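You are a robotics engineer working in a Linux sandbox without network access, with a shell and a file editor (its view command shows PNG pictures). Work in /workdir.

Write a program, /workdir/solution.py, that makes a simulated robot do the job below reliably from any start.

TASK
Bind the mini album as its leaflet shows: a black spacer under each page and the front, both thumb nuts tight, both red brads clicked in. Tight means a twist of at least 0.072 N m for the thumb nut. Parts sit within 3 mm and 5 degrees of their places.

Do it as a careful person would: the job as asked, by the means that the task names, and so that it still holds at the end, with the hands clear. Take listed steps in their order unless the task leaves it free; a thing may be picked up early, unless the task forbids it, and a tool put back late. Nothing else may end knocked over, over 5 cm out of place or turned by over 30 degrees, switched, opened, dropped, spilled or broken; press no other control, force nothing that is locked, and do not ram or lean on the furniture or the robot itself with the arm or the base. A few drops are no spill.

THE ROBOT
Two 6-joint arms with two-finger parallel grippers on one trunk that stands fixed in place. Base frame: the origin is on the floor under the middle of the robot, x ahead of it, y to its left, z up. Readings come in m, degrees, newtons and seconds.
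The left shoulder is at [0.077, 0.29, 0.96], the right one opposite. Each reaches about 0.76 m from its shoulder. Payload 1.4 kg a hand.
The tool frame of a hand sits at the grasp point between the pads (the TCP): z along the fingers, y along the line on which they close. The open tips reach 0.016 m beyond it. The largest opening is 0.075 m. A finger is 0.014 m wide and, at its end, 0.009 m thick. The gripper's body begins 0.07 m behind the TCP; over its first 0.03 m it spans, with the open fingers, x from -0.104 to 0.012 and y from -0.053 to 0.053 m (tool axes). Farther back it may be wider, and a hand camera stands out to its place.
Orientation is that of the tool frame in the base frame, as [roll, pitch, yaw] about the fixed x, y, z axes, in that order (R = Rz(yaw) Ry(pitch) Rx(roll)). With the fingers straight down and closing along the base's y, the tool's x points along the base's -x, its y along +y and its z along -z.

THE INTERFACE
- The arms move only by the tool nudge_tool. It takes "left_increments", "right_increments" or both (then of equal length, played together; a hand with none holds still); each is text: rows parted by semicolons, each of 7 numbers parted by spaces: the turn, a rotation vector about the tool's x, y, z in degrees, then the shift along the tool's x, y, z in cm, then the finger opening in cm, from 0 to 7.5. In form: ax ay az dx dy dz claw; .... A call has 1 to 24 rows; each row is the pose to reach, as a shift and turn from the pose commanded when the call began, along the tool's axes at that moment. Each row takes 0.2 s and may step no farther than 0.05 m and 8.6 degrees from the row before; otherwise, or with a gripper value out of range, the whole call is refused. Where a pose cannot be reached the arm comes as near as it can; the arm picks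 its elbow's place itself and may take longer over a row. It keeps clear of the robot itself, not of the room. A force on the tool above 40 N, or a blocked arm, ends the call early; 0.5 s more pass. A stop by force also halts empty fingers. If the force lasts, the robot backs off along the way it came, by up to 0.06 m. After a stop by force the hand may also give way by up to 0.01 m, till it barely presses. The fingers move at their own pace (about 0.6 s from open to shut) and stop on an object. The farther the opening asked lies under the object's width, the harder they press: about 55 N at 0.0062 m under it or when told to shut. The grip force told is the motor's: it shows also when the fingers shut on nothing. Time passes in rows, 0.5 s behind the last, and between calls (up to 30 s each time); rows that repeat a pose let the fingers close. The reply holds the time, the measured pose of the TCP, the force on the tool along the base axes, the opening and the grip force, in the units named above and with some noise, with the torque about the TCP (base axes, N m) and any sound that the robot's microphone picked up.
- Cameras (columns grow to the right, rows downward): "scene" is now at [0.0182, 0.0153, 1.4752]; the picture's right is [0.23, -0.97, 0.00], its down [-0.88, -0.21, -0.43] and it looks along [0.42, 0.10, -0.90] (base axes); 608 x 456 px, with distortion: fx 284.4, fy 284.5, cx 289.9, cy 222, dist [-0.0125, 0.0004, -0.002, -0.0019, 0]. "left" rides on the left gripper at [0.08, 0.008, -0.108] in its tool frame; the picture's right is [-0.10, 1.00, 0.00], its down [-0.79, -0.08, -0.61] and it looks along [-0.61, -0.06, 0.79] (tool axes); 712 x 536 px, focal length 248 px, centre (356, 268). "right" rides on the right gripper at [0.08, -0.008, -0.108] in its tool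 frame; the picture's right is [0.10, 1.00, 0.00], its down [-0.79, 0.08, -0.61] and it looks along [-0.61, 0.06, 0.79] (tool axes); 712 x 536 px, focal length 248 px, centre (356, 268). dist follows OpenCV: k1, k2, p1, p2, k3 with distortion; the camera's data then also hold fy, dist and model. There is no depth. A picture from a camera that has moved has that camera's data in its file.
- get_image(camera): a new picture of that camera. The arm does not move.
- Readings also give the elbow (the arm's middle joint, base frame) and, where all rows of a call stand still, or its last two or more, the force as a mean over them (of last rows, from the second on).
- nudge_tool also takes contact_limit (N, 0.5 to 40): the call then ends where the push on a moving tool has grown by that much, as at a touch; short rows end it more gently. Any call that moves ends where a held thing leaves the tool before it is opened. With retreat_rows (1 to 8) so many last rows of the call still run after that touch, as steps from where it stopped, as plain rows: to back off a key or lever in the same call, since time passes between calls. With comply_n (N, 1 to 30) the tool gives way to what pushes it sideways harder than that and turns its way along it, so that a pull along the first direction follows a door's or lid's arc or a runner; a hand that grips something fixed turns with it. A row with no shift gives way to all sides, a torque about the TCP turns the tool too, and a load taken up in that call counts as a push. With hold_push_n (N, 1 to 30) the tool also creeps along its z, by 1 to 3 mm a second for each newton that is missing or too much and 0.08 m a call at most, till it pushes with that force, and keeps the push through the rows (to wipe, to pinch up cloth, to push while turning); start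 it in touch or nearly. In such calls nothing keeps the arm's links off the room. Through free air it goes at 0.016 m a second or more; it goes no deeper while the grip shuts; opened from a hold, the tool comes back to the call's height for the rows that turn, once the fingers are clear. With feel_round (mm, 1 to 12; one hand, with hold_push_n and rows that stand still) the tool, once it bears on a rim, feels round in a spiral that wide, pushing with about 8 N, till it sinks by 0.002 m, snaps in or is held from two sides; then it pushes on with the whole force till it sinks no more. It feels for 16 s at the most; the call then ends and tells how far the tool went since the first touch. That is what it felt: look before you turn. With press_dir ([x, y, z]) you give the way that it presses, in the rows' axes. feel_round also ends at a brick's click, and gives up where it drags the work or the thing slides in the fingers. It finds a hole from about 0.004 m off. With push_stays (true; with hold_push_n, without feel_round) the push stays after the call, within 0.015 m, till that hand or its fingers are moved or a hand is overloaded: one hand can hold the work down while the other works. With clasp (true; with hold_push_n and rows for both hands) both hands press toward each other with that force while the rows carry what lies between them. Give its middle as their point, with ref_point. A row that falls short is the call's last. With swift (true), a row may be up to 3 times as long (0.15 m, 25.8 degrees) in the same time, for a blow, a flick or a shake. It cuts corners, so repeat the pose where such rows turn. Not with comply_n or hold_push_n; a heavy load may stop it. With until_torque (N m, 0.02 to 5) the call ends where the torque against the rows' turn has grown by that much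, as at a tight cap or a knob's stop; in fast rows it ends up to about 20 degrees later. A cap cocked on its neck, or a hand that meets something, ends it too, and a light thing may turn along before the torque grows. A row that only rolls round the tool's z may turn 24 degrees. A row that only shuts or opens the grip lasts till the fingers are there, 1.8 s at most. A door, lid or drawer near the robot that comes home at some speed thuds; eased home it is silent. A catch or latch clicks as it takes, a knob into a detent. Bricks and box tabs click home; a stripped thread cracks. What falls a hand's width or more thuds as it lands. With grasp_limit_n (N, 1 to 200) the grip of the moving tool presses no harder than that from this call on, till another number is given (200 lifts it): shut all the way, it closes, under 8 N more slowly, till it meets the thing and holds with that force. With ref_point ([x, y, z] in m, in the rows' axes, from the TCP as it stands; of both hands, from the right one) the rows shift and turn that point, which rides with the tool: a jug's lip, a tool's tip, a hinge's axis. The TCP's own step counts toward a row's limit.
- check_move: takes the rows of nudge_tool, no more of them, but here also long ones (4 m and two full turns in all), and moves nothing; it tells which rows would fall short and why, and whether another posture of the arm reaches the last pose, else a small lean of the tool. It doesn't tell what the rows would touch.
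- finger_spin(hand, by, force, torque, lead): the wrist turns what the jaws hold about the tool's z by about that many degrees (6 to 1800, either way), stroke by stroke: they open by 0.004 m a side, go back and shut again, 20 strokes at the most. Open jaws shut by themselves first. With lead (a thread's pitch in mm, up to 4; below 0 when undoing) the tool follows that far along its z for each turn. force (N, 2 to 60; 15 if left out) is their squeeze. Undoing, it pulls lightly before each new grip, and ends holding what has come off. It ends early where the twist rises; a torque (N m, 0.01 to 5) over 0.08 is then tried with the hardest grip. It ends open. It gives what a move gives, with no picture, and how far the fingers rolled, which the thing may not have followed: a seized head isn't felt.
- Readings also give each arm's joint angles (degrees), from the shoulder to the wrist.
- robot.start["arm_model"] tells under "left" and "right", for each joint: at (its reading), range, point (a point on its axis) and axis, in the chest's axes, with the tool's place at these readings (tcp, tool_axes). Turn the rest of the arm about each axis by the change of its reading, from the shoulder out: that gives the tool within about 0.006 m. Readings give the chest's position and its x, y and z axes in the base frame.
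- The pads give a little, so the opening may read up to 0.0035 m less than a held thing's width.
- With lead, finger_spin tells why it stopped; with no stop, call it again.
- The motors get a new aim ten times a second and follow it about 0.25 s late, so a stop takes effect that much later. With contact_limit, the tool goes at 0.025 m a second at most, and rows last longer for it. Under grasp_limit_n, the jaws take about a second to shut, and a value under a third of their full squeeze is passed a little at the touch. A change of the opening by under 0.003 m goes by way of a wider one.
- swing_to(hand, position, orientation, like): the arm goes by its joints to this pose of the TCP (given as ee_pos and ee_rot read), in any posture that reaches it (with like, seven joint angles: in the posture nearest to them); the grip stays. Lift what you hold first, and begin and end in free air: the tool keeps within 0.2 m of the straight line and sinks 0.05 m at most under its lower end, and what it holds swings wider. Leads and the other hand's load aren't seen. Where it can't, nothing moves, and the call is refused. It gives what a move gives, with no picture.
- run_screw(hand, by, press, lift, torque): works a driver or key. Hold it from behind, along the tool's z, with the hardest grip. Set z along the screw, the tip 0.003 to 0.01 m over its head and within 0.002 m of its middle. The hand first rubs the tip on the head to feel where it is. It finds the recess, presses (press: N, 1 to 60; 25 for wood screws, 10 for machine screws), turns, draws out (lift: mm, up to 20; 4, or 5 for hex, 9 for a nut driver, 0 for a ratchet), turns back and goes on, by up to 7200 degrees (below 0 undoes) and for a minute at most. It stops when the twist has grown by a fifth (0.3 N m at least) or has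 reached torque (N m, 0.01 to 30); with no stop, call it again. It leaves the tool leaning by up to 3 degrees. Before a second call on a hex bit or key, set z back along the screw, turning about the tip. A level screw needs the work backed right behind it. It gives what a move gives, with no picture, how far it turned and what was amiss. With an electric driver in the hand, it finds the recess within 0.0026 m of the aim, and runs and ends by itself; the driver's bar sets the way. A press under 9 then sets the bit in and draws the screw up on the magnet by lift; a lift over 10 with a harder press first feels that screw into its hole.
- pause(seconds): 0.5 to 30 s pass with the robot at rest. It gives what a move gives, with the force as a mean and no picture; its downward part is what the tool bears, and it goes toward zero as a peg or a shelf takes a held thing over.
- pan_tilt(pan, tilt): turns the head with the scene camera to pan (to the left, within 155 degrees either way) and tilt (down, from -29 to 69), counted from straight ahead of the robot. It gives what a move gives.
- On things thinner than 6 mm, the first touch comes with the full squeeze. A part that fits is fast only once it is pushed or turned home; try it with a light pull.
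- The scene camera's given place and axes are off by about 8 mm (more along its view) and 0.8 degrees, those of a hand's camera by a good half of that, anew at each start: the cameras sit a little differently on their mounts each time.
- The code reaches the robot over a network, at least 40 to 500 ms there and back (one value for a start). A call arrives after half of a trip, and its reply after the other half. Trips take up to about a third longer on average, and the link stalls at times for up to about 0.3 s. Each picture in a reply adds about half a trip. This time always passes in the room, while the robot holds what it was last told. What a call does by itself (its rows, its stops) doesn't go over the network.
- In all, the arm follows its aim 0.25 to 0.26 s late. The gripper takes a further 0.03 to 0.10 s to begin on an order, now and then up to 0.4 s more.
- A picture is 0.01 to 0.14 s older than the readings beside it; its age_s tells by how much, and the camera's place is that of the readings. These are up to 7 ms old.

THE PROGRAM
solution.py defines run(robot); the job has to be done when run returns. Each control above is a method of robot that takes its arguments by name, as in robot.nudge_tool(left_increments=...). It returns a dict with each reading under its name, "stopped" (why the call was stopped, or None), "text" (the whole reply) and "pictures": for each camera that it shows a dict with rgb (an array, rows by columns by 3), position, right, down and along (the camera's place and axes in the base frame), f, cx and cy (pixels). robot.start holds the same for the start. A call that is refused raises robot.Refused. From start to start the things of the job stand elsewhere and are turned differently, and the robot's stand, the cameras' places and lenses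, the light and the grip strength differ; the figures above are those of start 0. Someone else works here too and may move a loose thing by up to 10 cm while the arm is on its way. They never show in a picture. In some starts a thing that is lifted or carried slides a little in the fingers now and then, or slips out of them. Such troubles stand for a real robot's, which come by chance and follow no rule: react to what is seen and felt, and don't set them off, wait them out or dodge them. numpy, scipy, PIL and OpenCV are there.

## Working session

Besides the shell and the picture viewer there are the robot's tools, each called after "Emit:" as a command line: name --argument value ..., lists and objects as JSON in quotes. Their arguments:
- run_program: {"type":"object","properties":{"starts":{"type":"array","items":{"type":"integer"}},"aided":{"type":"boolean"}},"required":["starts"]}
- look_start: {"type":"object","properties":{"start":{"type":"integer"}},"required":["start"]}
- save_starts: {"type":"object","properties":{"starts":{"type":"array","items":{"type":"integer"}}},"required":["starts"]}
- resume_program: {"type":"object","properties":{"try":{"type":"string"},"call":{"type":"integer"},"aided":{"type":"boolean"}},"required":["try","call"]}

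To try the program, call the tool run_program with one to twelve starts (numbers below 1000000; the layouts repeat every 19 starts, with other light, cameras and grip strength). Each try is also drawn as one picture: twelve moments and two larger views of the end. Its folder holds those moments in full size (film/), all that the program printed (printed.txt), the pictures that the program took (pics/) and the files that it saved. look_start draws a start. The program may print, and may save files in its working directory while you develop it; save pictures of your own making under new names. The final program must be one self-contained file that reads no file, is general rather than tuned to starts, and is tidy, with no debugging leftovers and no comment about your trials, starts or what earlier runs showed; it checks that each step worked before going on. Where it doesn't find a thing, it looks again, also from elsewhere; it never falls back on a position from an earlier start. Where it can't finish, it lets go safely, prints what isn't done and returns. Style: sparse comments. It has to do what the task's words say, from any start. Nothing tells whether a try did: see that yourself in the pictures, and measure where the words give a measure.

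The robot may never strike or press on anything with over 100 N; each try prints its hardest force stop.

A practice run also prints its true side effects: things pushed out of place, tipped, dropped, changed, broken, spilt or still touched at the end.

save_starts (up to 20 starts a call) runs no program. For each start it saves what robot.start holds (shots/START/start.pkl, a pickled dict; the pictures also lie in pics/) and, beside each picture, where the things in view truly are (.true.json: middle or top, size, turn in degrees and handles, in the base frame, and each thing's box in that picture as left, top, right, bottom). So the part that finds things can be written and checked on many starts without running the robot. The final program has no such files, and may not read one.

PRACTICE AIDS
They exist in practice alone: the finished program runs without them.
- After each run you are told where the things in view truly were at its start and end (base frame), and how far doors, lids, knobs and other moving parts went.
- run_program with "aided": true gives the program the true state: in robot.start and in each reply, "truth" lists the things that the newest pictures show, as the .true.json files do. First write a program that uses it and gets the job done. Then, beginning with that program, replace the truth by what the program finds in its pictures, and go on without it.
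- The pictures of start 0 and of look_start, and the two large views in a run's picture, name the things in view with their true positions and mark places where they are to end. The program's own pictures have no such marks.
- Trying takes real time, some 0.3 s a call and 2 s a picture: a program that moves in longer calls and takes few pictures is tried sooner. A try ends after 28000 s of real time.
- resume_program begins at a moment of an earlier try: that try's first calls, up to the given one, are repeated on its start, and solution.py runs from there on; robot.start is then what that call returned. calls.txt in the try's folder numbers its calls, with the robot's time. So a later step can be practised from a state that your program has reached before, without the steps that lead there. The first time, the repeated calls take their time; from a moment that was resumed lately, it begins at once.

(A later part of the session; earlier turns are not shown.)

```bash
cd /workdir && ls && wc -l src/*.py && cat build.sh && cat tr.sh
```

```text
P.pkl
__pycache__
an1.py
an10.py
an100.py
an101.py
an102.py
an103.py
an104.py
an105.py
an106.py
an11.py
an110.py
an111.py
an112.py
an113.py
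an114.py
an115.py
an116.py
an117.py
an118.py
an119.py
an12.py
an120.py
an121.py
an122.py
an13.py
an14.py
an15.py
an16.py
an17.py
an18.py
an19.py
an2.py
an20.py
an21.py
an22.py
an23.py
an24.py
an25.py
an3.py
an30.npz
an30.py
an31.py
an32.py
an33.py
an34.py
an35.py
an36.py
an37.py
an38.py
an39.py
an4.py
an40.py
an41.py
an42.py
an43.py
an44.py
an45.py
an46.py
an47.py
an48.py
an49.py
an5.py
an50.py
an51.py
an52.py
an53.py
an54.py
an55.py
an56.py
an57.py
an58.py
an59.py
an6.py
an60.py
an61.py
an62.py
an63.py
an64.py
an65.py
an66.py
an67.py
an68.py
an69.py
an7.py
an70.py
an8.py
an80.py
an81.py
an82.py
an83.py
an9.py
an90.py
an91.py
an92.py
an93.py
bench.py
brads.pkl
bt.sh
build.sh
cal.pkl
cases.pkl
cases2.pkl
dims.py
dr.sh
dv.sh
ed.py
final_v10.py
kin.py
lib.py
lint.py
mont.py
nt.sh
ov.py
p1.py
p10.py
p11.py
p12.py
p13.py
p14.py
p15.py
p16.py
p17.py
p18.py
p19.py
p2.py
p20.py
p21.py
p22.py
p23.py
p24.py
p3.py
p4.py
p5.py
p6.py
p7.py
p8.py
p9.py
pics
r65.pkl
replay.py
res.sh
runs
scenes.py
shots
solution.py
src
src_v1
src_v10
src_v11a
src_v11b
src_v11c
src_v12a
src_v12b
src_v12c
src_v2
src_v3
src_v4
src_v5
src_v6
src_v7
src_v8
src_v9
st.sh
start0
tr.sh
v
x1.py
x10.py
x11.py
x12.py
x2.py
x3.py
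x4.py
x5.py
x6.py
x7.py
x8.py
x9.py
xs.py
    95 src/a_geom.py
   446 src/b_vision.py
   316 src/c_motion.py
   768 src/d_task.py
   384 src/e_knobs.py
   184 src/z_debug.py
  2193 total
#!/bin/bash
# build.sh dev|final
cd /workdir
if [ "$1" = final ]; then cat src/[a-y]_*.py > solution.py; else cat src/[a-z]_*.py $2 > solution.py; fi
python3 -m py_compile solution.py && wc -l solution.py
#!/bin/bash
# tr.sh RUN from to [cols]
awk -v a=$2 -v b=$3 '$1+0>=a && $1+0<=b' /workdir/runs/$1/trace.txt | grep -v "learn\|walnut" | sed 's/  */ /g; s/\[ /[/g; s/ \]/]/g' | cut -c1-${4:-150}
```

```bash
cd /workdir && cat src/e_knobs.py
```

```text
    # ------------------------------------------------------------ nuts and brads

    def look_past(self, arm, knob):
        """A view that shows a knob on the album, with the arm's errors checked against the album."""
        view = arm.look(self.table)
        hidden = view.hidden.copy()
        view.hide(knob.shapes, knob.T, 5)
        self.sight_album(arm, view)
        view.hidden = hidden
        return view

    def sight_knob(self, arm, knob, radius=0.0):
        """Refines a knob's place by one more view; a view tells its direction well and its distance poorly."""
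        on_album = apart(knob.T, self.album) < 60 * MM
        view = self.look_past(arm, knob) if on_album else arm.look(self.table)
        if not on_album:
            view.hide(self.album_model(), self.album)
        if knob.name == 'brad' and radius and not on_album:
            tries = ((25, 12, 0), (25, 12, -10), (25, 12, 10), (120, 90, 0))
            block = self.recognise(view, block_model(len(self.left('brad'))), self.block, tries)
            if block is None:
                return False
            self.set_block(block, 2 * MM)
        elif radius:
            knob.T, _ = lock_on(view, knob.shapes, knob.T, sideways(radius))
        if on_album:
            guess, share = lock_on(view, knob.shapes, knob.T, sideways(6 * MM))
            found = fit(view, knob.shapes, guess, spread(2, .1, .3, .1), (3, 3, 2, 1.5))
        else:
            found, share = gauge(view, knob.shapes, knob.T)
        if found.score < .5 or share < .35:
            return False
        ray = found.T[:3, 3] + (0, 0, 6 * MM) - view.camera[:3, 3]
        noise = np.outer(ray, ray) * (.018 if found.score > .8 else .04) ** 2 + np.eye(3) * (.3 * MM) ** 2
        doubt = knob.doubt + np.diag([1, 1, 0] if on_album else [.4, .4, .4]) ** 2 * MM ** 2
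        gain = doubt @ inv(doubt + noise)
        knob.T, knob.doubt = moved(knob.T, gain @ (found.T - knob.T)[:3, 3]), doubt - gain @ doubt
        return True

    def take_knob(self, arm, knob, grip, short):
        """Closes in on a knob and grips it, at most so much short of its middle."""
        def hand(height=0):
            return arm.drawn_in(above(knob.T @ grip, height * MM))

        self.use(arm)
        arm.claw = knob.opening
        knob.put(knob.T, 10 * MM, (.1 if knob.upright else 5) * MM)
        for height, radius in ((45, 28), (18, 0), (7, 0))[knob.upright:]:
            self.travel(arm, hand(height))
            before = knob.T
            if not self.sight_knob(arm, knob, radius * MM):
                self.lose(knob)
                return False
            if apart(before, knob.T) > 30 * MM or apart(hand(), knob.T @ grip) > short or arm.ease(hand(), knob.opening) < 0:
                return False
        self.reach(arm, hand(), 1.2 * MM, MM, MM)
        self.sight_knob(arm, knob)
        if not knob.upright:
            ray = (arm.tool() @ arm.mount - knob.T)[:3, 3]
            knob.T = moved(knob.T, (0, 6, -4, 10)[knob.misses % 4] * MM * ray / norm(ray))
        if arm.miss(hand()) > 1.6 * MM:
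            self.reach(arm, hand(), 1.2 * MM, MM, MM)
        got = self.seize(arm, knob, hand())
        knob.misses += not got
        return got

    def tow(self, arm, brad, other):
        """Draws the block nearer by the brad in the fingers, if the other one stands too far out."""
        inward = arm.inward(other.T)
        hand = other.T @ grip_pose(3 * MM, arm.bearing(other.T), 50 * DEG, other.clear)
        for shift in np.arange(0, 45, 5) * MM:
            if min(arm.ease(moved(hand, shift * inward + (0, 0, h)), other.opening) for h in (0, 55 * MM)) > 3:
                break
        if shift > 10 * MM:
            before = arm.tool()
            arm.play([before] * 4 + between(before, moved(before, shift * inward), 16), np.r_[1, 2, np.full(18, 3)])
            arm.relax()
            way = (arm.tool() - before)[:3, 3] * (1, 1, 0)
            self.block, brad.T, other.T = (moved(T, way) for T in (self.block, brad.T, other.T))

    def fetch(self, knob, place):
        """Picks a knob up so that it can be set on a place; gives the arm and the knob's pose there."""
        goals = [level(place[:3, 3], turn * DEG) for turn in (0, 30, -30)]
        for short in np.array([0, 4, 8, 16, 32]) * MM:
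            way = self.plan(knob, moved(knob.T, (-short, 0, 0)), goals)
            if way:
                break
        else:
            self.lose(knob)
            raise Trouble('the %s lies out of reach' % knob.name)
        _, arm, grip, goal = way
        try:
            if not self.take_knob(arm, knob, grip, min(short, 4 * MM) + MM):
                return None
        except Trouble:
            if arm.held is None:
                self.lose(knob)
            raise
        if knob.name == 'brad' and len(self.left('brad')) > 1:
            other = self.left('brad')[1]
            self.tow(arm, knob, other)
            if apart(self.block @ pose((-BLOCK_X * MM, 0, 0)), other.T) > BLOCK_X * MM:
                self.block = self.block @ HALF_TURN
        self.lift(arm)
        return arm, goal

    def offset(self, arm, goal):
        return (arm.tool() @ arm.held - goal)[:3, 3]

    def enter(self, arm, knob, goal, rim, swing):
        """Feels a knob onto its post or into its hole; it is in when it lies clearly lower than when set beside."""
        beside = moved(goal, -5.5 * MM * np.sign(knob.place[0]) * self.album[:3, 0])
        self.travel(arm, above(beside, rim + 10 * MM) @ inv(arm.held))
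        self.check(arm, knob)
        arm.go(above(beside, rim + 3 * MM) @ inv(arm.held), tries=1)
        arm.clicked = False
        arm.press(above(beside, rim) @ inv(arm.held), 2.6)
        self.check(arm, knob)
        ahead = (arm.tool() @ (-1, 0, 1, 0))[:3] * (1, 1, 0)
        held, top, sunk, trim = arm.held, arm.read[2, 3], 0.0, np.zeros(3)
        for attempt, aside in enumerate((0, 0, 1.5, -1.5, 0, 3, -3, 1.5, 0, -1.5, 4.5, -4.5)):
            aside = (aside + 1.2 * (not knob.upright)) * MM * ahead / norm(ahead)
            contact = moved(goal @ inv(arm.held), trim + aside)
            contact[2, 3] = arm.tool()[2, 3] + sunk
            self.feel(arm, contact, attempt, swing, 2.4)
            for least in (.8 * MM, 1.5 * MM, np.inf):
                self.check(arm, knob)
                off = self.offset(arm, goal) * (1, 1, 0)
                top = max(top, arm.read[2, 3])
                sunk = top - arm.read[2, 3]
                slid = np.any(abs(twist(inv(held) @ arm.held)) > spread(1.6, 1.6, 8, 8))
                if arm.clicked or sunk > 2.1 * MM and norm(off) < 5 * MM and not slid:
                    return True
                if slid or sunk < least:
                    break
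                self.feel(arm, above(arm.tool(), -.5 * MM), attempt, .4 * swing, 3.5, False)
            if slid:
                break
            trim = np.clip(trim - .5 * (off - aside), -4 * MM, 4 * MM)
        arm.go(above(arm.tool(), 10 * MM), tries=1, pace=8 * MM)
        return False

    def set_in(self, arm, knob, goal, rim, swing):
        if not any(self.enter(arm, knob, goal, rim, swing) for _ in range(4)):
            raise Trouble('the %s does not find its way in' % knob.name)

    def start_nut(self, nut):
        """Sets a nut on its post with the fingers upright; gives the arm, which still holds it."""
        label = self.album @ pose((.4 * nut.place[0], -7 * MM, self.height))
        nut.upright = bool(apart(nut.T, label) < 25 * MM)
        got = self.fetch(nut, label)
        if not got:
            return None
        arm, goal = got
        if not nut.upright or arm.width > nut.width - .4 * MM:
            self.travel(arm, above(goal, 12 * MM) @ inv(arm.held))
            self.check(arm, nut)
            arm.go(above(goal, 3 * MM) @ inv(arm.held), 1.5 * MM)
            self.check(arm, nut)
            arm.press(goal @ inv(arm.held), 1, 6)
            nut.put(level(np.r_[(arm.tool() @ arm.held)[:2, 3], label[2, 3]], 0), 2 * MM, .1 * MM)
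            self.let_go(arm, nut)
            return None
        seat = self.album @ self.seat(nut)
        heading = yaw_of(inv(arm.held)) + np.pi
        goal = level(seat[:3, 3], arm.bearing(seat) + REACH - heading)
        self.set_in(arm, nut, goal, self.album[2, 3] + POST * MM - seat[2, 3], 2 * MM)
        return arm

    def post(self, arm, seat, heading):
        """A nut's seat, turned to a heading that counts from the arm's bearing."""
        return level(seat[:3, 3], arm.bearing(seat) + heading)

    def heading(self, arm, seat):
        return wrap(yaw_of(arm.tool()) + np.pi - arm.bearing(seat))

    def turn(self, arm, nut, seat, angle, rows, trim, force=1.3):
        """Turns the nut in the fingers clockwise, bearing down on it; tells by how much the wrist stays behind."""
        begin = self.heading(arm, seat)
        grip = inv(self.post(arm, seat, begin)) @ arm.tool()
        angle = min(angle, begin + REACH)
        speeds = np.r_[0, .4, .8, np.ones(rows - 5), .6, .2]
        path = [moved(self.post(arm, seat, begin - t * angle) @ grip, t * trim) for t in np.cumsum(speeds) / speeds.sum()]
        try:
            arm.play(path, force, swift=True)
        finally:
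            nut.turned += begin - self.heading(arm, seat)
        trim[:2] += .6 * (arm.tool() - path[-1])[:2, 3].clip(-3 * MM, 3 * MM)
        trim[:2] = trim[:2].clip(-4 * MM, 4 * MM)
        return self.heading(arm, seat) - begin + angle

    def tighten(self, arm, nut, seat):
        """A stroke in short steps with a firm grip; True as soon as the nut withstands the wrist."""
        arm.grip(0, 42)
        tight = False
        while not tight and self.heading(arm, seat) > 8 * DEG - REACH:
            behind = self.turn(arm, nut, seat, 18 * DEG, 7, np.zeros(3), 4)
            torque = arm.reply[arm.side + '_wrist_torque'][2]
            tight = torque > TIGHT - .015 and torque + behind * STIFFNESS[5] > 2 * TIGHT
        arm.play([arm.tool()] * 4, 1.3)
        return tight

    def turn_back(self, arm, nut, seat, trim):
        """Rolls the open fingers back round the nut, and tells how high it stands."""
        begin = self.heading(arm, seat)
        speeds = np.r_[.3, np.ones(10), .5, .15]
        heights = np.r_[np.full(10, 8), 7, 6, 5.5] * MM
        arm.play([moved(self.post(arm, seat, begin + t * (REACH - begin)) @ grip_pose(0, 0, 0, h), t * trim)
                  for t, h in zip(np.cumsum(speeds) / speeds.sum(), heights)], swift=True)
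        height = self.knob_height(arm, nut, seat)
        target = self.post(arm, seat, REACH) @ grip_pose(0, 0, 0, 5.5 * MM)
        off = (arm.tool() - target)[:3, 3]
        trim -= .3 * off.clip(-3 * MM, 3 * MM)
        if norm(off[:2]) > 2 * MM or abs(off[2]) > 2.5 * MM:
            self.reach(arm, target, 2 * MM, 2.5 * MM, 2.5 * MM)
        return height

    def knob_height(self, arm, knob, seat):
        """How far a knob at its place stands over the front; None if it is not there."""
        view = self.look_past(arm, knob)
        guess, share = lock_on(view, knob.shapes, seat, upward(-2 * MM, 11 * MM))
        found = fit(view, knob.shapes, guess, spread(.15, 1, .3, .1), (3, 2, 1.5))
        if share < .6:
            return None
        knob.T = above(seat, found.T[2, 3] - seat[2, 3])
        return knob.T[2, 3] - seat[2, 3]

    def screw_on(self, nut):
        seat = self.album @ self.seat(nut)
        forth, back = np.zeros((2, 3))
        if nut.arm is None:
            arm = nut.arm = self.start_nut(nut)
            if not arm:
                return False
            nut.T, nut.turned = above(seat, self.offset(arm, seat)[2]), 0.0
            arm.held = None
            self.turn(arm, nut, seat, 2 * REACH, 22, forth)
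        else:
            arm = nut.arm
            self.use(arm)
            self.travel(arm, self.post(arm, seat, REACH) @ grip_pose(0, 0, 0, 25 * MM))
            self.knob_height(arm, nut, seat)
        for _ in range(18):
            arm.grip(nut.opening)
            if self.turn_back(arm, nut, seat, back) is None:
                nut.arm = None
                self.lose(nut)
                raise Trouble('the nut is not on its post')
            if nut.turned < THREAD - 2 * REACH - 30 * DEG:
                arm.grip(0, 14)
                self.turn(arm, nut, seat, 2 * REACH, 20, forth)
            elif self.tighten(arm, nut, seat):
                self.let_go(arm, nut)
                height = self.knob_height(arm, nut, seat)
                return nut.turned > THREAD - 90 * DEG or height is not None and height < 2.5 * MM
        raise Trouble('the nut does not get tight')

    def push_home(self, arm, brad, seat):
        """Presses on a brad that stands in its hole, with the shut fingertips."""
        top = self.post(arm, seat, 0) @ grip_pose(0, 0, 0, BRAD_HEIGHT * MM)
        self.use(arm)
        arm.grip(0, 10)
        self.travel(arm, above(top, 18 * MM))
        if self.knob_height(arm, brad, seat) is None:
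            brad.arm = None
            self.lose(brad)
            raise Trouble('the brad is not in its hole')
        self.reach(arm, above(top, 6 * MM), 1.5 * MM, 2 * MM, 2 * MM)
        for force in (5, 9):
            if not arm.clicked:
                arm.press(top, force)
        arm.relax()
        arm.go(above(top, 18 * MM), tries=1, pace=12 * MM)
        height = self.knob_height(arm, brad, seat)
        return arm.clicked or height is not None and height < 2 * MM

    def click_in(self, brad):
        seat = self.album @ self.seat(brad)
        if brad.arm is None:
            got = self.fetch(brad, seat)
            if not got:
                return False
            arm, goal = got
            self.set_in(arm, brad, goal, PIN * MM, 2.5 * MM)
            brad.arm = arm
            brad.put(seat, .3 * MM, 2 * MM)
            for force in (3, 5.5):
                if not arm.clicked:
                    arm.press(goal @ inv(arm.held), force)
            self.let_go(arm, brad)
        return brad.arm.clicked or self.push_home(brad.arm, brad, seat)

    # ------------------------------------------------------------ the whole

    def put_back(self, arm, part):
        if arm.width < EMPTY:
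            part.T, part.fell, arm.held = None, (arm.tool() @ arm.held)[:2, 3], None
        elif arm.width < ON_EDGE and isinstance(part, Sheet):
            self.topple(arm, part)
        elif apart(part.T, self.album @ self.seat(part)) < 5 * MM:
            self.let_go(arm, part)
        else:
            arm.rise(self.album[2, 3] + 68 * MM)
            self.lay_down(arm, part, part.T)

    def recover(self, part):
        """Puts back what is still in the fingers, and lifts the hands clear."""
        for arm in self.arms:
            if arm.parked:
                continue
            arm.grip(max(part.opening, 20 * MM) if arm.held is None else 0)
            if arm.held is not None:
                self.put_back(arm, part)
            arm.rise(self.album[2, 3] + 80 * MM)

    def fit_part(self, part):
        step = dict(nut=self.screw_on, brad=self.click_in).get(part.name, self.bind)
        troubled, unfound = False, 0
        for attempt in range(24):
            try:
                if troubled:
                    self.recover(part)
                    troubled = False
                if part.T is None:
                    self.find(part, attempt)
                unfound += part.T is None
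                if unfound > 4:
                    break
                if part.T is None:
                    continue
                if self.shaken and part.fell is None and apart(part.T, self.album) > .1 and not self.capped():
                    self.true_up()
                if step(part):
                    return
            except Trouble as trouble:
                print(trouble)
                troubled = self.shaken = True
        raise Trouble('the %s is not fitted' % part.name)

    def work(self):
        view = self.find_album()
        self.plumb(view.camera[:3, 3])
        view.balance(self.album[:3, 3], .25)
        for name in ('front',) + PAGES + ('spacer', 'brad', 'nut'):
            self.survey(view, name, self.album[:2, 3], .45, .05)
        for arm in reversed(self.arms):
            for _ in range(3):
                try:
                    if not arm.calibrated:
                        self.calibrate(arm)
                except Trouble as trouble:
                    print(trouble)
            if not arm.calibrated:
                raise Trouble('the %s camera does not make out the album' % arm.side)
        while self.todo:
            part = self.todo[0]
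            self.fit_part(part)
            part.seat = self.seat(part)
            self.height += part.thickness if isinstance(part, Sheet) else 0
            self.done.append(self.todo.pop(0))

    def withdraw(self):
        """Puts down what is still held, and takes the hands away."""
        for arm, attempt in product(self.arms, range(4)):
            try:
                if self.todo and self.album is not None and not arm.parked and attempt < 2:
                    self.recover(self.todo[0])
                if arm.held is not None:
                    arm.press(arm.tool(), 2)
                    self.let_go(arm, self.todo[0])
                self.park(arm)
            except Trouble as trouble:
                print(trouble)


def run(robot):
    job = Job(robot)
    try:
        job.work()
    except Trouble as trouble:
        print(trouble)
    job.withdraw()
    print('Not done: ' + ', '.join(part.name for part in job.todo) if job.todo else 'The album is bound.')
```

```bash
cd /workdir && cat x12.py; for r in 036_start267 036_start272; do echo == $r; cat runs/$r/printed.txt | tail -30 | cut -c1-200; done
```

```text
def _patch(job, start):
    global tipped
    rng = np.random.default_rng(int(abs(start['left_ee_pos'][0]) * 1e4 + abs(start['right_ee_pos'][1]) * 1e5))
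    seize0, feel0, tipped0 = job.seize, job.feel, tipped
    def seize(arm, part, target=None):
        if part.name != 'brad' or getattr(part, 'spoilt', False): return seize0(arm, part, target)
        part.spoilt = True
        arm.grip(21 * MM)
        pivot = level(apply(part.T, (0, 0, 6 * MM)), yaw_of(target))
        a = rng.choice([-1, 1]) * rng.uniform(15, 21)
        roll = pivot @ pose(turn=(a * DEG, 0, 0)) @ inv(pivot)
        hand = above(roll @ target, 1.2 * MM)
        if arm.solve(hand) is None: print('NOSPOIL'); return seize0(arm, part, target)
        job.reach(arm, hand, 1.5 * MM, MM, MM)
        ok = seize0(arm, part, hand)
        if ok:
            job.lift(arm)
            arm.held = arm.held @ inv(part.T) @ roll @ part.T
            _S['blind'] = len(job.left('brad')) == 1
        print('SPOIL %.0f w %.1f' % (a, arm.width / MM), end='; '); _p('==== SPOIL', a, arm.width)
        return ok
    def feel(*a, **k):
        feel0(*a, **k); _S['blind'] = False
    def tipped(view, shapes, T, heading):
        f = tipped0(view, shapes, T, heading); _p('==== tipped', _S.get('blind'), round(f.score, 2), twist(inv(T) @ f.T) / _U)
        return f._replace(T=T) if _S.get('blind') else f
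    job.seize, job.feel = seize, feel
    job.tow = lambda *a: None
== 036_start267
SPOIL 20 w 31.9; SPOIL 18 w 31.7; the right arm was stopped: stopped in row 3 (right hand): the held thing left the tool; the commanded pose is now the measured one
the brad is not fitted
Not done: brad
== 036_start272
SPOIL 19 w 32.1; the right arm was stopped: stopped in row 1 (right hand): the force on the tool passed its limit at 40 N (the readings are from after the stop); the commanded pose is now the measured
The album is bound.
```

```bash
cd /workdir && for r in 036_start267 036_start272; do echo == $r; n=$(grep -n "SPOIL" runs/$r/trace.txt | head -1 | cut -d: -f1); tail -n +$((n-6)) runs/$r/trace.txt | grep -v "learn\|walnut" | sed 's/  */ /g; s/\[ /[/g; s/ \]/]/g' | cut -c1-170 | head -70; done
```

```text
== 036_start267
 1020 o148 red 1.0 33 [-0.1 0.28 0.89 0.01 -0. 0.] (3 fits)
 1020 sight_knob -> True [620.5 -72.9 760.6] yaw 0.0 lean 0.0 sd [0.89 0.51 0.5]
 1022 grip -> w 21.2 f 0.0
 1025 go -> [613. -71. 780.] x2 off [3.57 0.8 5.65] [-0.24 -1.23 0.15] F [0.7, -0.4, 1.4] w 21.0
 1028 grip -> w 0.1 f 40.1
 1030 grip -> w 31.9 f 0.0
 1030 ==== SPOIL 19.822460798473028 0.0319
 1030 click_in ==== brad call 540
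 1030 plan -> brad w14 cost 25 right grip [-7. -3. 18.] tilt 40
 1032 go -> [619. -70. 845.] x2 off [-2.19 -0.85 0.71] [0.06 -0.07 0.22] F [4.3, 2.8, -1.0] w 31.9
 1034 go -> [614. -76. 845.] x1 off [-0.94 3.16 -0.9] [-0.17 0.31 -0.1] F [3.3, 1.8, -0.1] w 31.9
 1035 go -> [614. -76. 824.] x1 off [-0.34 -0.2 2.09] [0.21 -0.17 -0.17] F [0.5, 0.4, 0.9] w 31.9
 1035 lock [0.27 -0.61 0.04] 0.81
 1035 o149 pine 0.93 220 [0.05 0.26 0.22 0.19 -0.44 0.55] (8 fits)
 1035 o149 red 1.0 31 [0.58 -0.13 4.89 0.01 0. -0.] (3 fits)
 1035 sight_knob -> True [629.9 -80.7 761.4] yaw 0.0 lean 0.0 sd [1.11 0.53 0.76]
 1039 go -> [623. -83. 798.] x2 off [1.69 -0.33 -0.06] [-0.01 -0.45 -0.11] F [10.7, 3.3, -1.2] w 31.9
 1039 lock [-0.09 0.74 0.57] 0.8
 1039 o150 red 1.0 32 [-0.22 0.71 2.86 0.01 -0. -0.] (3 fits)
 1039 sight_knob -> True [629.9 -80.3 762.4] yaw 0.0 lean 0.0 sd [1. 0.54 0.58]
 1040 go -> [623. -83. 788.] x1 off [-0.68 0.65 -0.63] [-0.04 -0.03 0.02] F [-11.3, -4.4, 1.8] w 31.9
 1040 lock [-0.31 0.59 -0.03] 0.79
 1040 o151 red 1.0 32 [0.28 0.38 2.98 0.01 -0. -0.] (3 fits)
 1040 sight_knob -> True [630. -79.5 762.5] yaw 0.0 lean 0.0 sd [0.95 0.53 0.48]
 1044 go -> [623. -82. 781.] x2 off [0.05 1.05 -0.37] [0.04 0. 0.09] F [0.5, -0.3, -0.2] w 31.9
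 1044 lock [0.14 -0.71 -0.6] 0.8
 1044 o152 red 1.0 33 [0.72 0.05 1.27 0.01 -0. -0.] (3 fits)
 1044 sight_knob -> True [630.2 -79.3 761.9] yaw 0.0 lean 0.0 sd [0.93 0.51 0.43]
 1047 go -> [618. -85. 782.] x3 off [-0.38 -0.02 -0.13] [0. -0.12 0.02] F [-2.8, -1.9, 0.4] w 31.9
 1049 grip -> w 0.0 f 40.3
 1050 grip -> w 32.0 f 0.1
 1050 click_in ==== brad call 557
 1050 plan -> brad w14 cost 25 right grip [-7. -3. 18.] tilt 40
 1053 go -> [618. -84. 827.] x2 off [-2.25 -0.68 -2.5] [-0.25 0.5 -0.05] F [-6.1, -1.8, -0.5] w 32.0
 1053 lock [0. 0. 0.] 0.78
 1053 o153 pine 0.94 202 [0.42 0.91 0.57 0.31 -0.48 0.77] (8 fits)
 1053 o153 red 1.0 27 [-0.04 0.04 4.25 0.01 0. 0.] (3 fits)
 1053 sight_knob -> True [646.6 -76.4 761.9] yaw 0.0 lean 0.0 sd [1.18 0.59 0.73]
 1056 go -> [640. -79. 798.] x1 off [0.36 -0.58 1.17] [0.5 -0.27 -0.12] F [-3.9, -2.4, 0.3] w 32.0
 1056 lock [-0.54 0.44 -0.63] 0.8
 1056 o154 red 1.0 32 [0.39 0.53 3.49 0.01 0. 0.] (3 fits)
 1056 sight_knob -> True [646.8 -75.5 761.5] yaw 0.0 lean 0.0 sd [1.07 0.57 0.61]
 1057 go -> [640. -78. 787.] x1 off [0.66 0.53 1.11] [-0.16 -0.1 0.24] F [-3.3, -1.8, -0.1] w 32.0
 1057 lock [-0.2 -0.14 -0.62] 0.81
 1057 o155 red 1.0 33 [0.54 0.84 1.66 0.01 -0. -0.] (3 fits)
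 1057 sight_knob -> True [646.9 -75. 761.5] yaw 0.0 lean 0.0 sd [1. 0.54 0.51]
 1059 go -> [640. -78. 780.] x1 off [0.52 0.3 -0.17] [-0.01 -0.26 0.26] F [2.0, 1.3, 0.8] w 32.0
 1059 lock [-0.47 0.47 -0.67] 0.8
 1059 o156 red 1.0 33 [-0.2 0.82 1.31 0.01 -0. -0.] (3 fits)
 1059 sight_knob -> True [646.9 -74.6 761.5] yaw 0.0 lean 0.0 sd [0.96 0.52 0.44]
 1061 go -> [644. -76. 778.] x1 off [0.64 0.41 0.85] [-0.03 0.03 -0.63] F [-12.7, -4.6, 2.2] w 32.0
 1062 grip -> w 13.3 f 52.0
 1064 go -> [645. -75. 792.] x1 off [-0.83 0.12 -0.63] [-0.01 0.22 0.18] F [6.4, 2.3, -1.7] w 13.3
 1064 enter brad
 1065 go -> [644. -74. 845.] x1 off [-0.2 0.17 0.41] [0.03 0.12 0.02] F [-0.6, -0.8, -1.1] w 13.3
 1068 go -> [319. -11. 845.] x1 off [-2.01 0.48 -0.37] [0.01 -0.29 0.73] F [2.5, 1.8, -0.1] w 13.3
 1070 go -> [319. -11. 831.] x1 off [0.59 -0.83 -3.39] [-0.18 0.54 -0.53] F [-0.4, 0.6, 1.7] w 13.3
 1070 lock [0. 0. 1.] 0.76
 1070 o157 red 0.86 21 [-0. 0.01 -0.2 -0.01 0.03 0.] 
 1070 check -> [7.51 -0.83 10.9] rz 820.1
 1072 go -> [319. -11. 824.] x1 off [-0.46 1. 0.5] [-0.21 0.13 -0.01] F [0.9, 0.6, 0.5] w 13.3
 1074 play -> None off [-0.83 -3.4 -2.14] [-0.22 -0.28 0.29] F [-0.7, 0.2, 3.9] M [-0.09, 0.08, -0.06] w 13.3 f 2.6 
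 1074 lock [0. 0. -0.25] 0.79
 1074 o158 red 0.9 21 [0. 0.01 0.96 -0.03 0.03 0.] 
 1074 check -> [4.7 -2.89 2.96] rz 811.9
 1074 feel sway [2.5 2.5]
 1081 play -> None off [1.19 -2.2 0.16] [-0.06 -0.43 0.11] F [-1.3, -2.5, 3.7] M [-0.04, 0.1, 0.02] w 13.3 f 2.4 
 1081 lock [0. 0. -0.25] 0.8
 1081 o159 red 0.81 21 [0. 0.01 1.02 -0.03 0.03 0.] 
 1081 check -> [1.72 -0.97 3.08] rz 812.0
== 036_start272
 1150 o160 red 1.0 34 [0.35 0.22 -0.45 0.01 0. 0.] (3 fits)
 1150 sight_knob -> True [622. -100.8 752.2] yaw 0.0 lean 0.0 sd [0.86 0.46 0.57]
 1152 grip -> w 20.7 f 0.2
 1154 go -> [616. -99. 772.] x2 off [2.37 1.09 3.68] [-0.16 -0.53 0.28] F [-4.4, -1.1, 2.4] w 20.3
 1157 grip -> w 0.0 f 39.4
 1159 grip -> w 32.1 f 0.1
 1159 ==== SPOIL 18.742912190774998 0.0321
 1159 click_in ==== brad call 580
 1159 plan -> brad w14 cost 20 right grip [-5. -2. 19.] tilt 30
 1161 go -> [619. -97. 839.] x2 off [0.77 0.26 1.05] [0.09 -0.17 -0.17] F [-1.1, -0.8, -1.4] w 32.1
 1163 go -> [617. -103. 839.] x1 off [-1.49 -0.21 -0.42] [-0.04 0. -0.] F [2.0, 1.8, -0.8] w 32.1
 1164 go -> [617. -103. 816.] x1 off [0.43 0.55 -0.78] [0.18 0.17 -0.25] F [-6.6, -1.3, 1.6] w 32.1
 1164 lock [-0.42 -0.22 -0.47] 0.86
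 1164 o161 pine 0.95 240 [-0.05 -0.12 -0.18 -0.1 -0.02 0.01] (8 fits)
 1164 o161 red 1.0 35 [0.02 0.05 -2.14 0. 0. 0.] (3 fits)
 1164 sight_knob -> True [611.3 -104.6 750.8] yaw 0.0 lean 0.0 sd [0.84 0.47 0.87]
 1166 go -> [607. -106. 788.] x1 off [-0.01 -1.27 -1.04] [0.03 0.33 -0.] F [3.3, 2.1, -0.8] w 32.1
 1166 lock [0.33 0.18 0.55] 0.79
 1166 o162 red 1.0 32 [0.22 0.86 -0.52 0.01 0. -0.] (3 fits)
 1166 sight_knob -> True [611.1 -104.5 752.2] yaw 0.0 lean 0.0 sd [0.83 0.45 0.69]
 1168 go -> [606. -106. 778.] x1 off [-0.11 -2.1 0.45] [-0.27 -0.39 -0.08] F [-1.5, -0.4, 0.8] w 32.1
 1168 lock [0.01 -1.53 -1.1] 0.8
 1168 o163 red 1.0 33 [-0.01 0.74 -0.47 0.01 0. -0.] (3 fits)
 1168 sight_knob -> True [611.4 -105.4 751.8] yaw 0.0 lean 0.0 sd [0.83 0.45 0.61]
 1174 go -> [607. -107. 771.] x4 off [0.53 -0.5 0.13] [-0.09 -0.13 -0.05] F [-2.6, 0.5, 0.1] w 32.0
 1174 lock [0.28 0.16 0.59] 0.72
 1174 o164 red 1.0 33 [0.17 0.19 1.56 0.01 0. 0.] (3 fits)
 1174 sight_knob -> True [611.7 -105.1 752.3] yaw 0.0 lean 0.0 sd [0.83 0.45 0.55]
 1185 go -> [602. -109. 774.] x8 off [0.83 0.43 3.6] [0.32 0. -0.18] F [-2.8, -0.6, -0.1] w 32.0
 1187 grip -> w 0.0 f 39.6
 1188 grip -> w 31.8 f 0.0
 1188 click_in ==== brad call 603
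 1188 plan -> brad w14 cost 19 right grip [-5. -2. 19.] tilt 30
 1190 go -> [602. -109. 819.] x1 off [-0.8 -1.65 -3.4] [-0.38 0.2 -0.04] F [-0.8, -0.7, -1.8] w 31.8
 1190 lock [0.37 0.21 0.51] 0.81
 1190 o165 pine 0.94 200 [-0.06 -0.13 -0.17 -0.07 0.21 -0.09] (8 fits)
 1190 o165 red 1.0 29 [-0.19 -0.17 -0.31 0.01 0. -0.] (3 fits)
 1190 sight_knob -> True [616.4 -102.7 752.9] yaw 0.0 lean 0.0 sd [0.96 0.52 0.84]
 1192 go -> [612. -104. 790.] x1 off [0.84 -0.22 0.91] [0.11 -0.17 -0.03] F [-10.3, -3.5, -0.1] w 31.8
 1192 lock [0.21 -2.16 -1.03] 0.84
 1192 o166 red 1.0 33 [-0.22 0.14 0.24 0.01 0. -0.] (3 fits)
 1192 sight_knob -> True [616.8 -104.4 752.1] yaw 0.0 lean 0.0 sd [0.92 0.47 0.74]
 1194 go -> [612. -106. 778.] x1 off [-0.67 1.31 -0.44] [0.06 0.23 -0.03] F [2.3, 1.1, 1.1] w 31.8
 1194 lock [-0.28 0.6 -0.02] 0.78
 1194 o167 red 1.0 33 [-0.04 0.56 0.87 0.01 0. 0.] (3 fits)
 1194 sight_knob -> True [616.8 -103.9 752.5] yaw 0.0 lean 0.0 sd [0.9 0.46 0.64]
 1196 go -> [612. -106. 772.] x1 off [-0.85 -0.72 -0.63] [-0.23 0.04 0.11] F [-1.0, -0.3, 0.9] w 31.8
 1196 lock [-0.58 1.2 -0.05] 0.76
 1196 o168 red 1.0 33 [0.45 0.13 1.09 0.01 0. -0.] (3 fits)
 1196 sight_knob -> True [616.3 -102.7 752.5] yaw 0.0 lean 0.0 sd [0.87 0.47 0.57]
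 1206 go -> [615. -103. 770.] x8 off [1.38 0.16 0.3] [0.16 -0.05 0.] F [-9.2, -2.3, 3.1] w 31.8
 1208 grip -> w 12.9 f 51.2
 1210 go -> [617. -103. 782.] x1 off [-6.14 -2.4 -10.62] [-0.64 1.67 -0.12] F [-0.9, -1.1, -0.9] w 12.9
 1210 enter brad
 1212 go -> [610. -105. 839.] x1 off [-2.94 -0.03 1.97] [-0.03 0.94 0.18] F [-1.4, -0.4, -0.7] w 12.9
 1214 go -> [336. -2. 839.] x1 off [3.59 0.96 -2.36] [-0.25 0.01 -0.31] F [0.8, 1.3, -0.4] w 12.9
 1216 go -> [336. -2. 825.] x1 off [-2.02 -0.91 -2.64] [-0.04 -0.04 0.09] F [-0.6, -1.7, 1.4] w 12.9
 1216 lock [0. 0. -1.] 0.85
 1216 o169 red 0.9 20 [-0. 0.02 0.54 -0.01 -0. -0.] 
 1216 check -> [4.49 -2.25 12.16] rz 823.0
 1218 go -> [336. -2. 818.] x1 off [-1.52 -1.4 -1.22] [-0.38 0.3 -0.1] F [-0.9, -0.4, -0.1] w 12.9
 1220 play -> None off [-0.56 -4.26 -2.6] [-0.79 0.21 0.04] F [-2.9, -4.0, 4.4] M [0.0, 0.07, 0.0] w 12.9 f 2.6 
 1220 lock [0. 0. -1.25] 0.9
 1220 o170 red 0.85 20 [0. 0.01 0.69 -0.01 0.01 -0.] 
 1220 check -> [5.72 -4.34 2.97] rz 813.2
 1220 feel sway [2.5 2.5]
 1226 play -> None off [-1.54 -1.9 0.32] [-0.33 0.27 0.63] F [-0.7, -2.1, 2.9] M [-0.01, 0.05, 0.02] w 12.9 f 2.4 
 1226 lock [0. 0. -1.25] 0.88
 1226 o171 red 1.0 20 [0. 0.01 0.68 -0.01 0.01 0.] 
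 1226 check -> [-1.08 -1.01 3.19] rz 813.6
```

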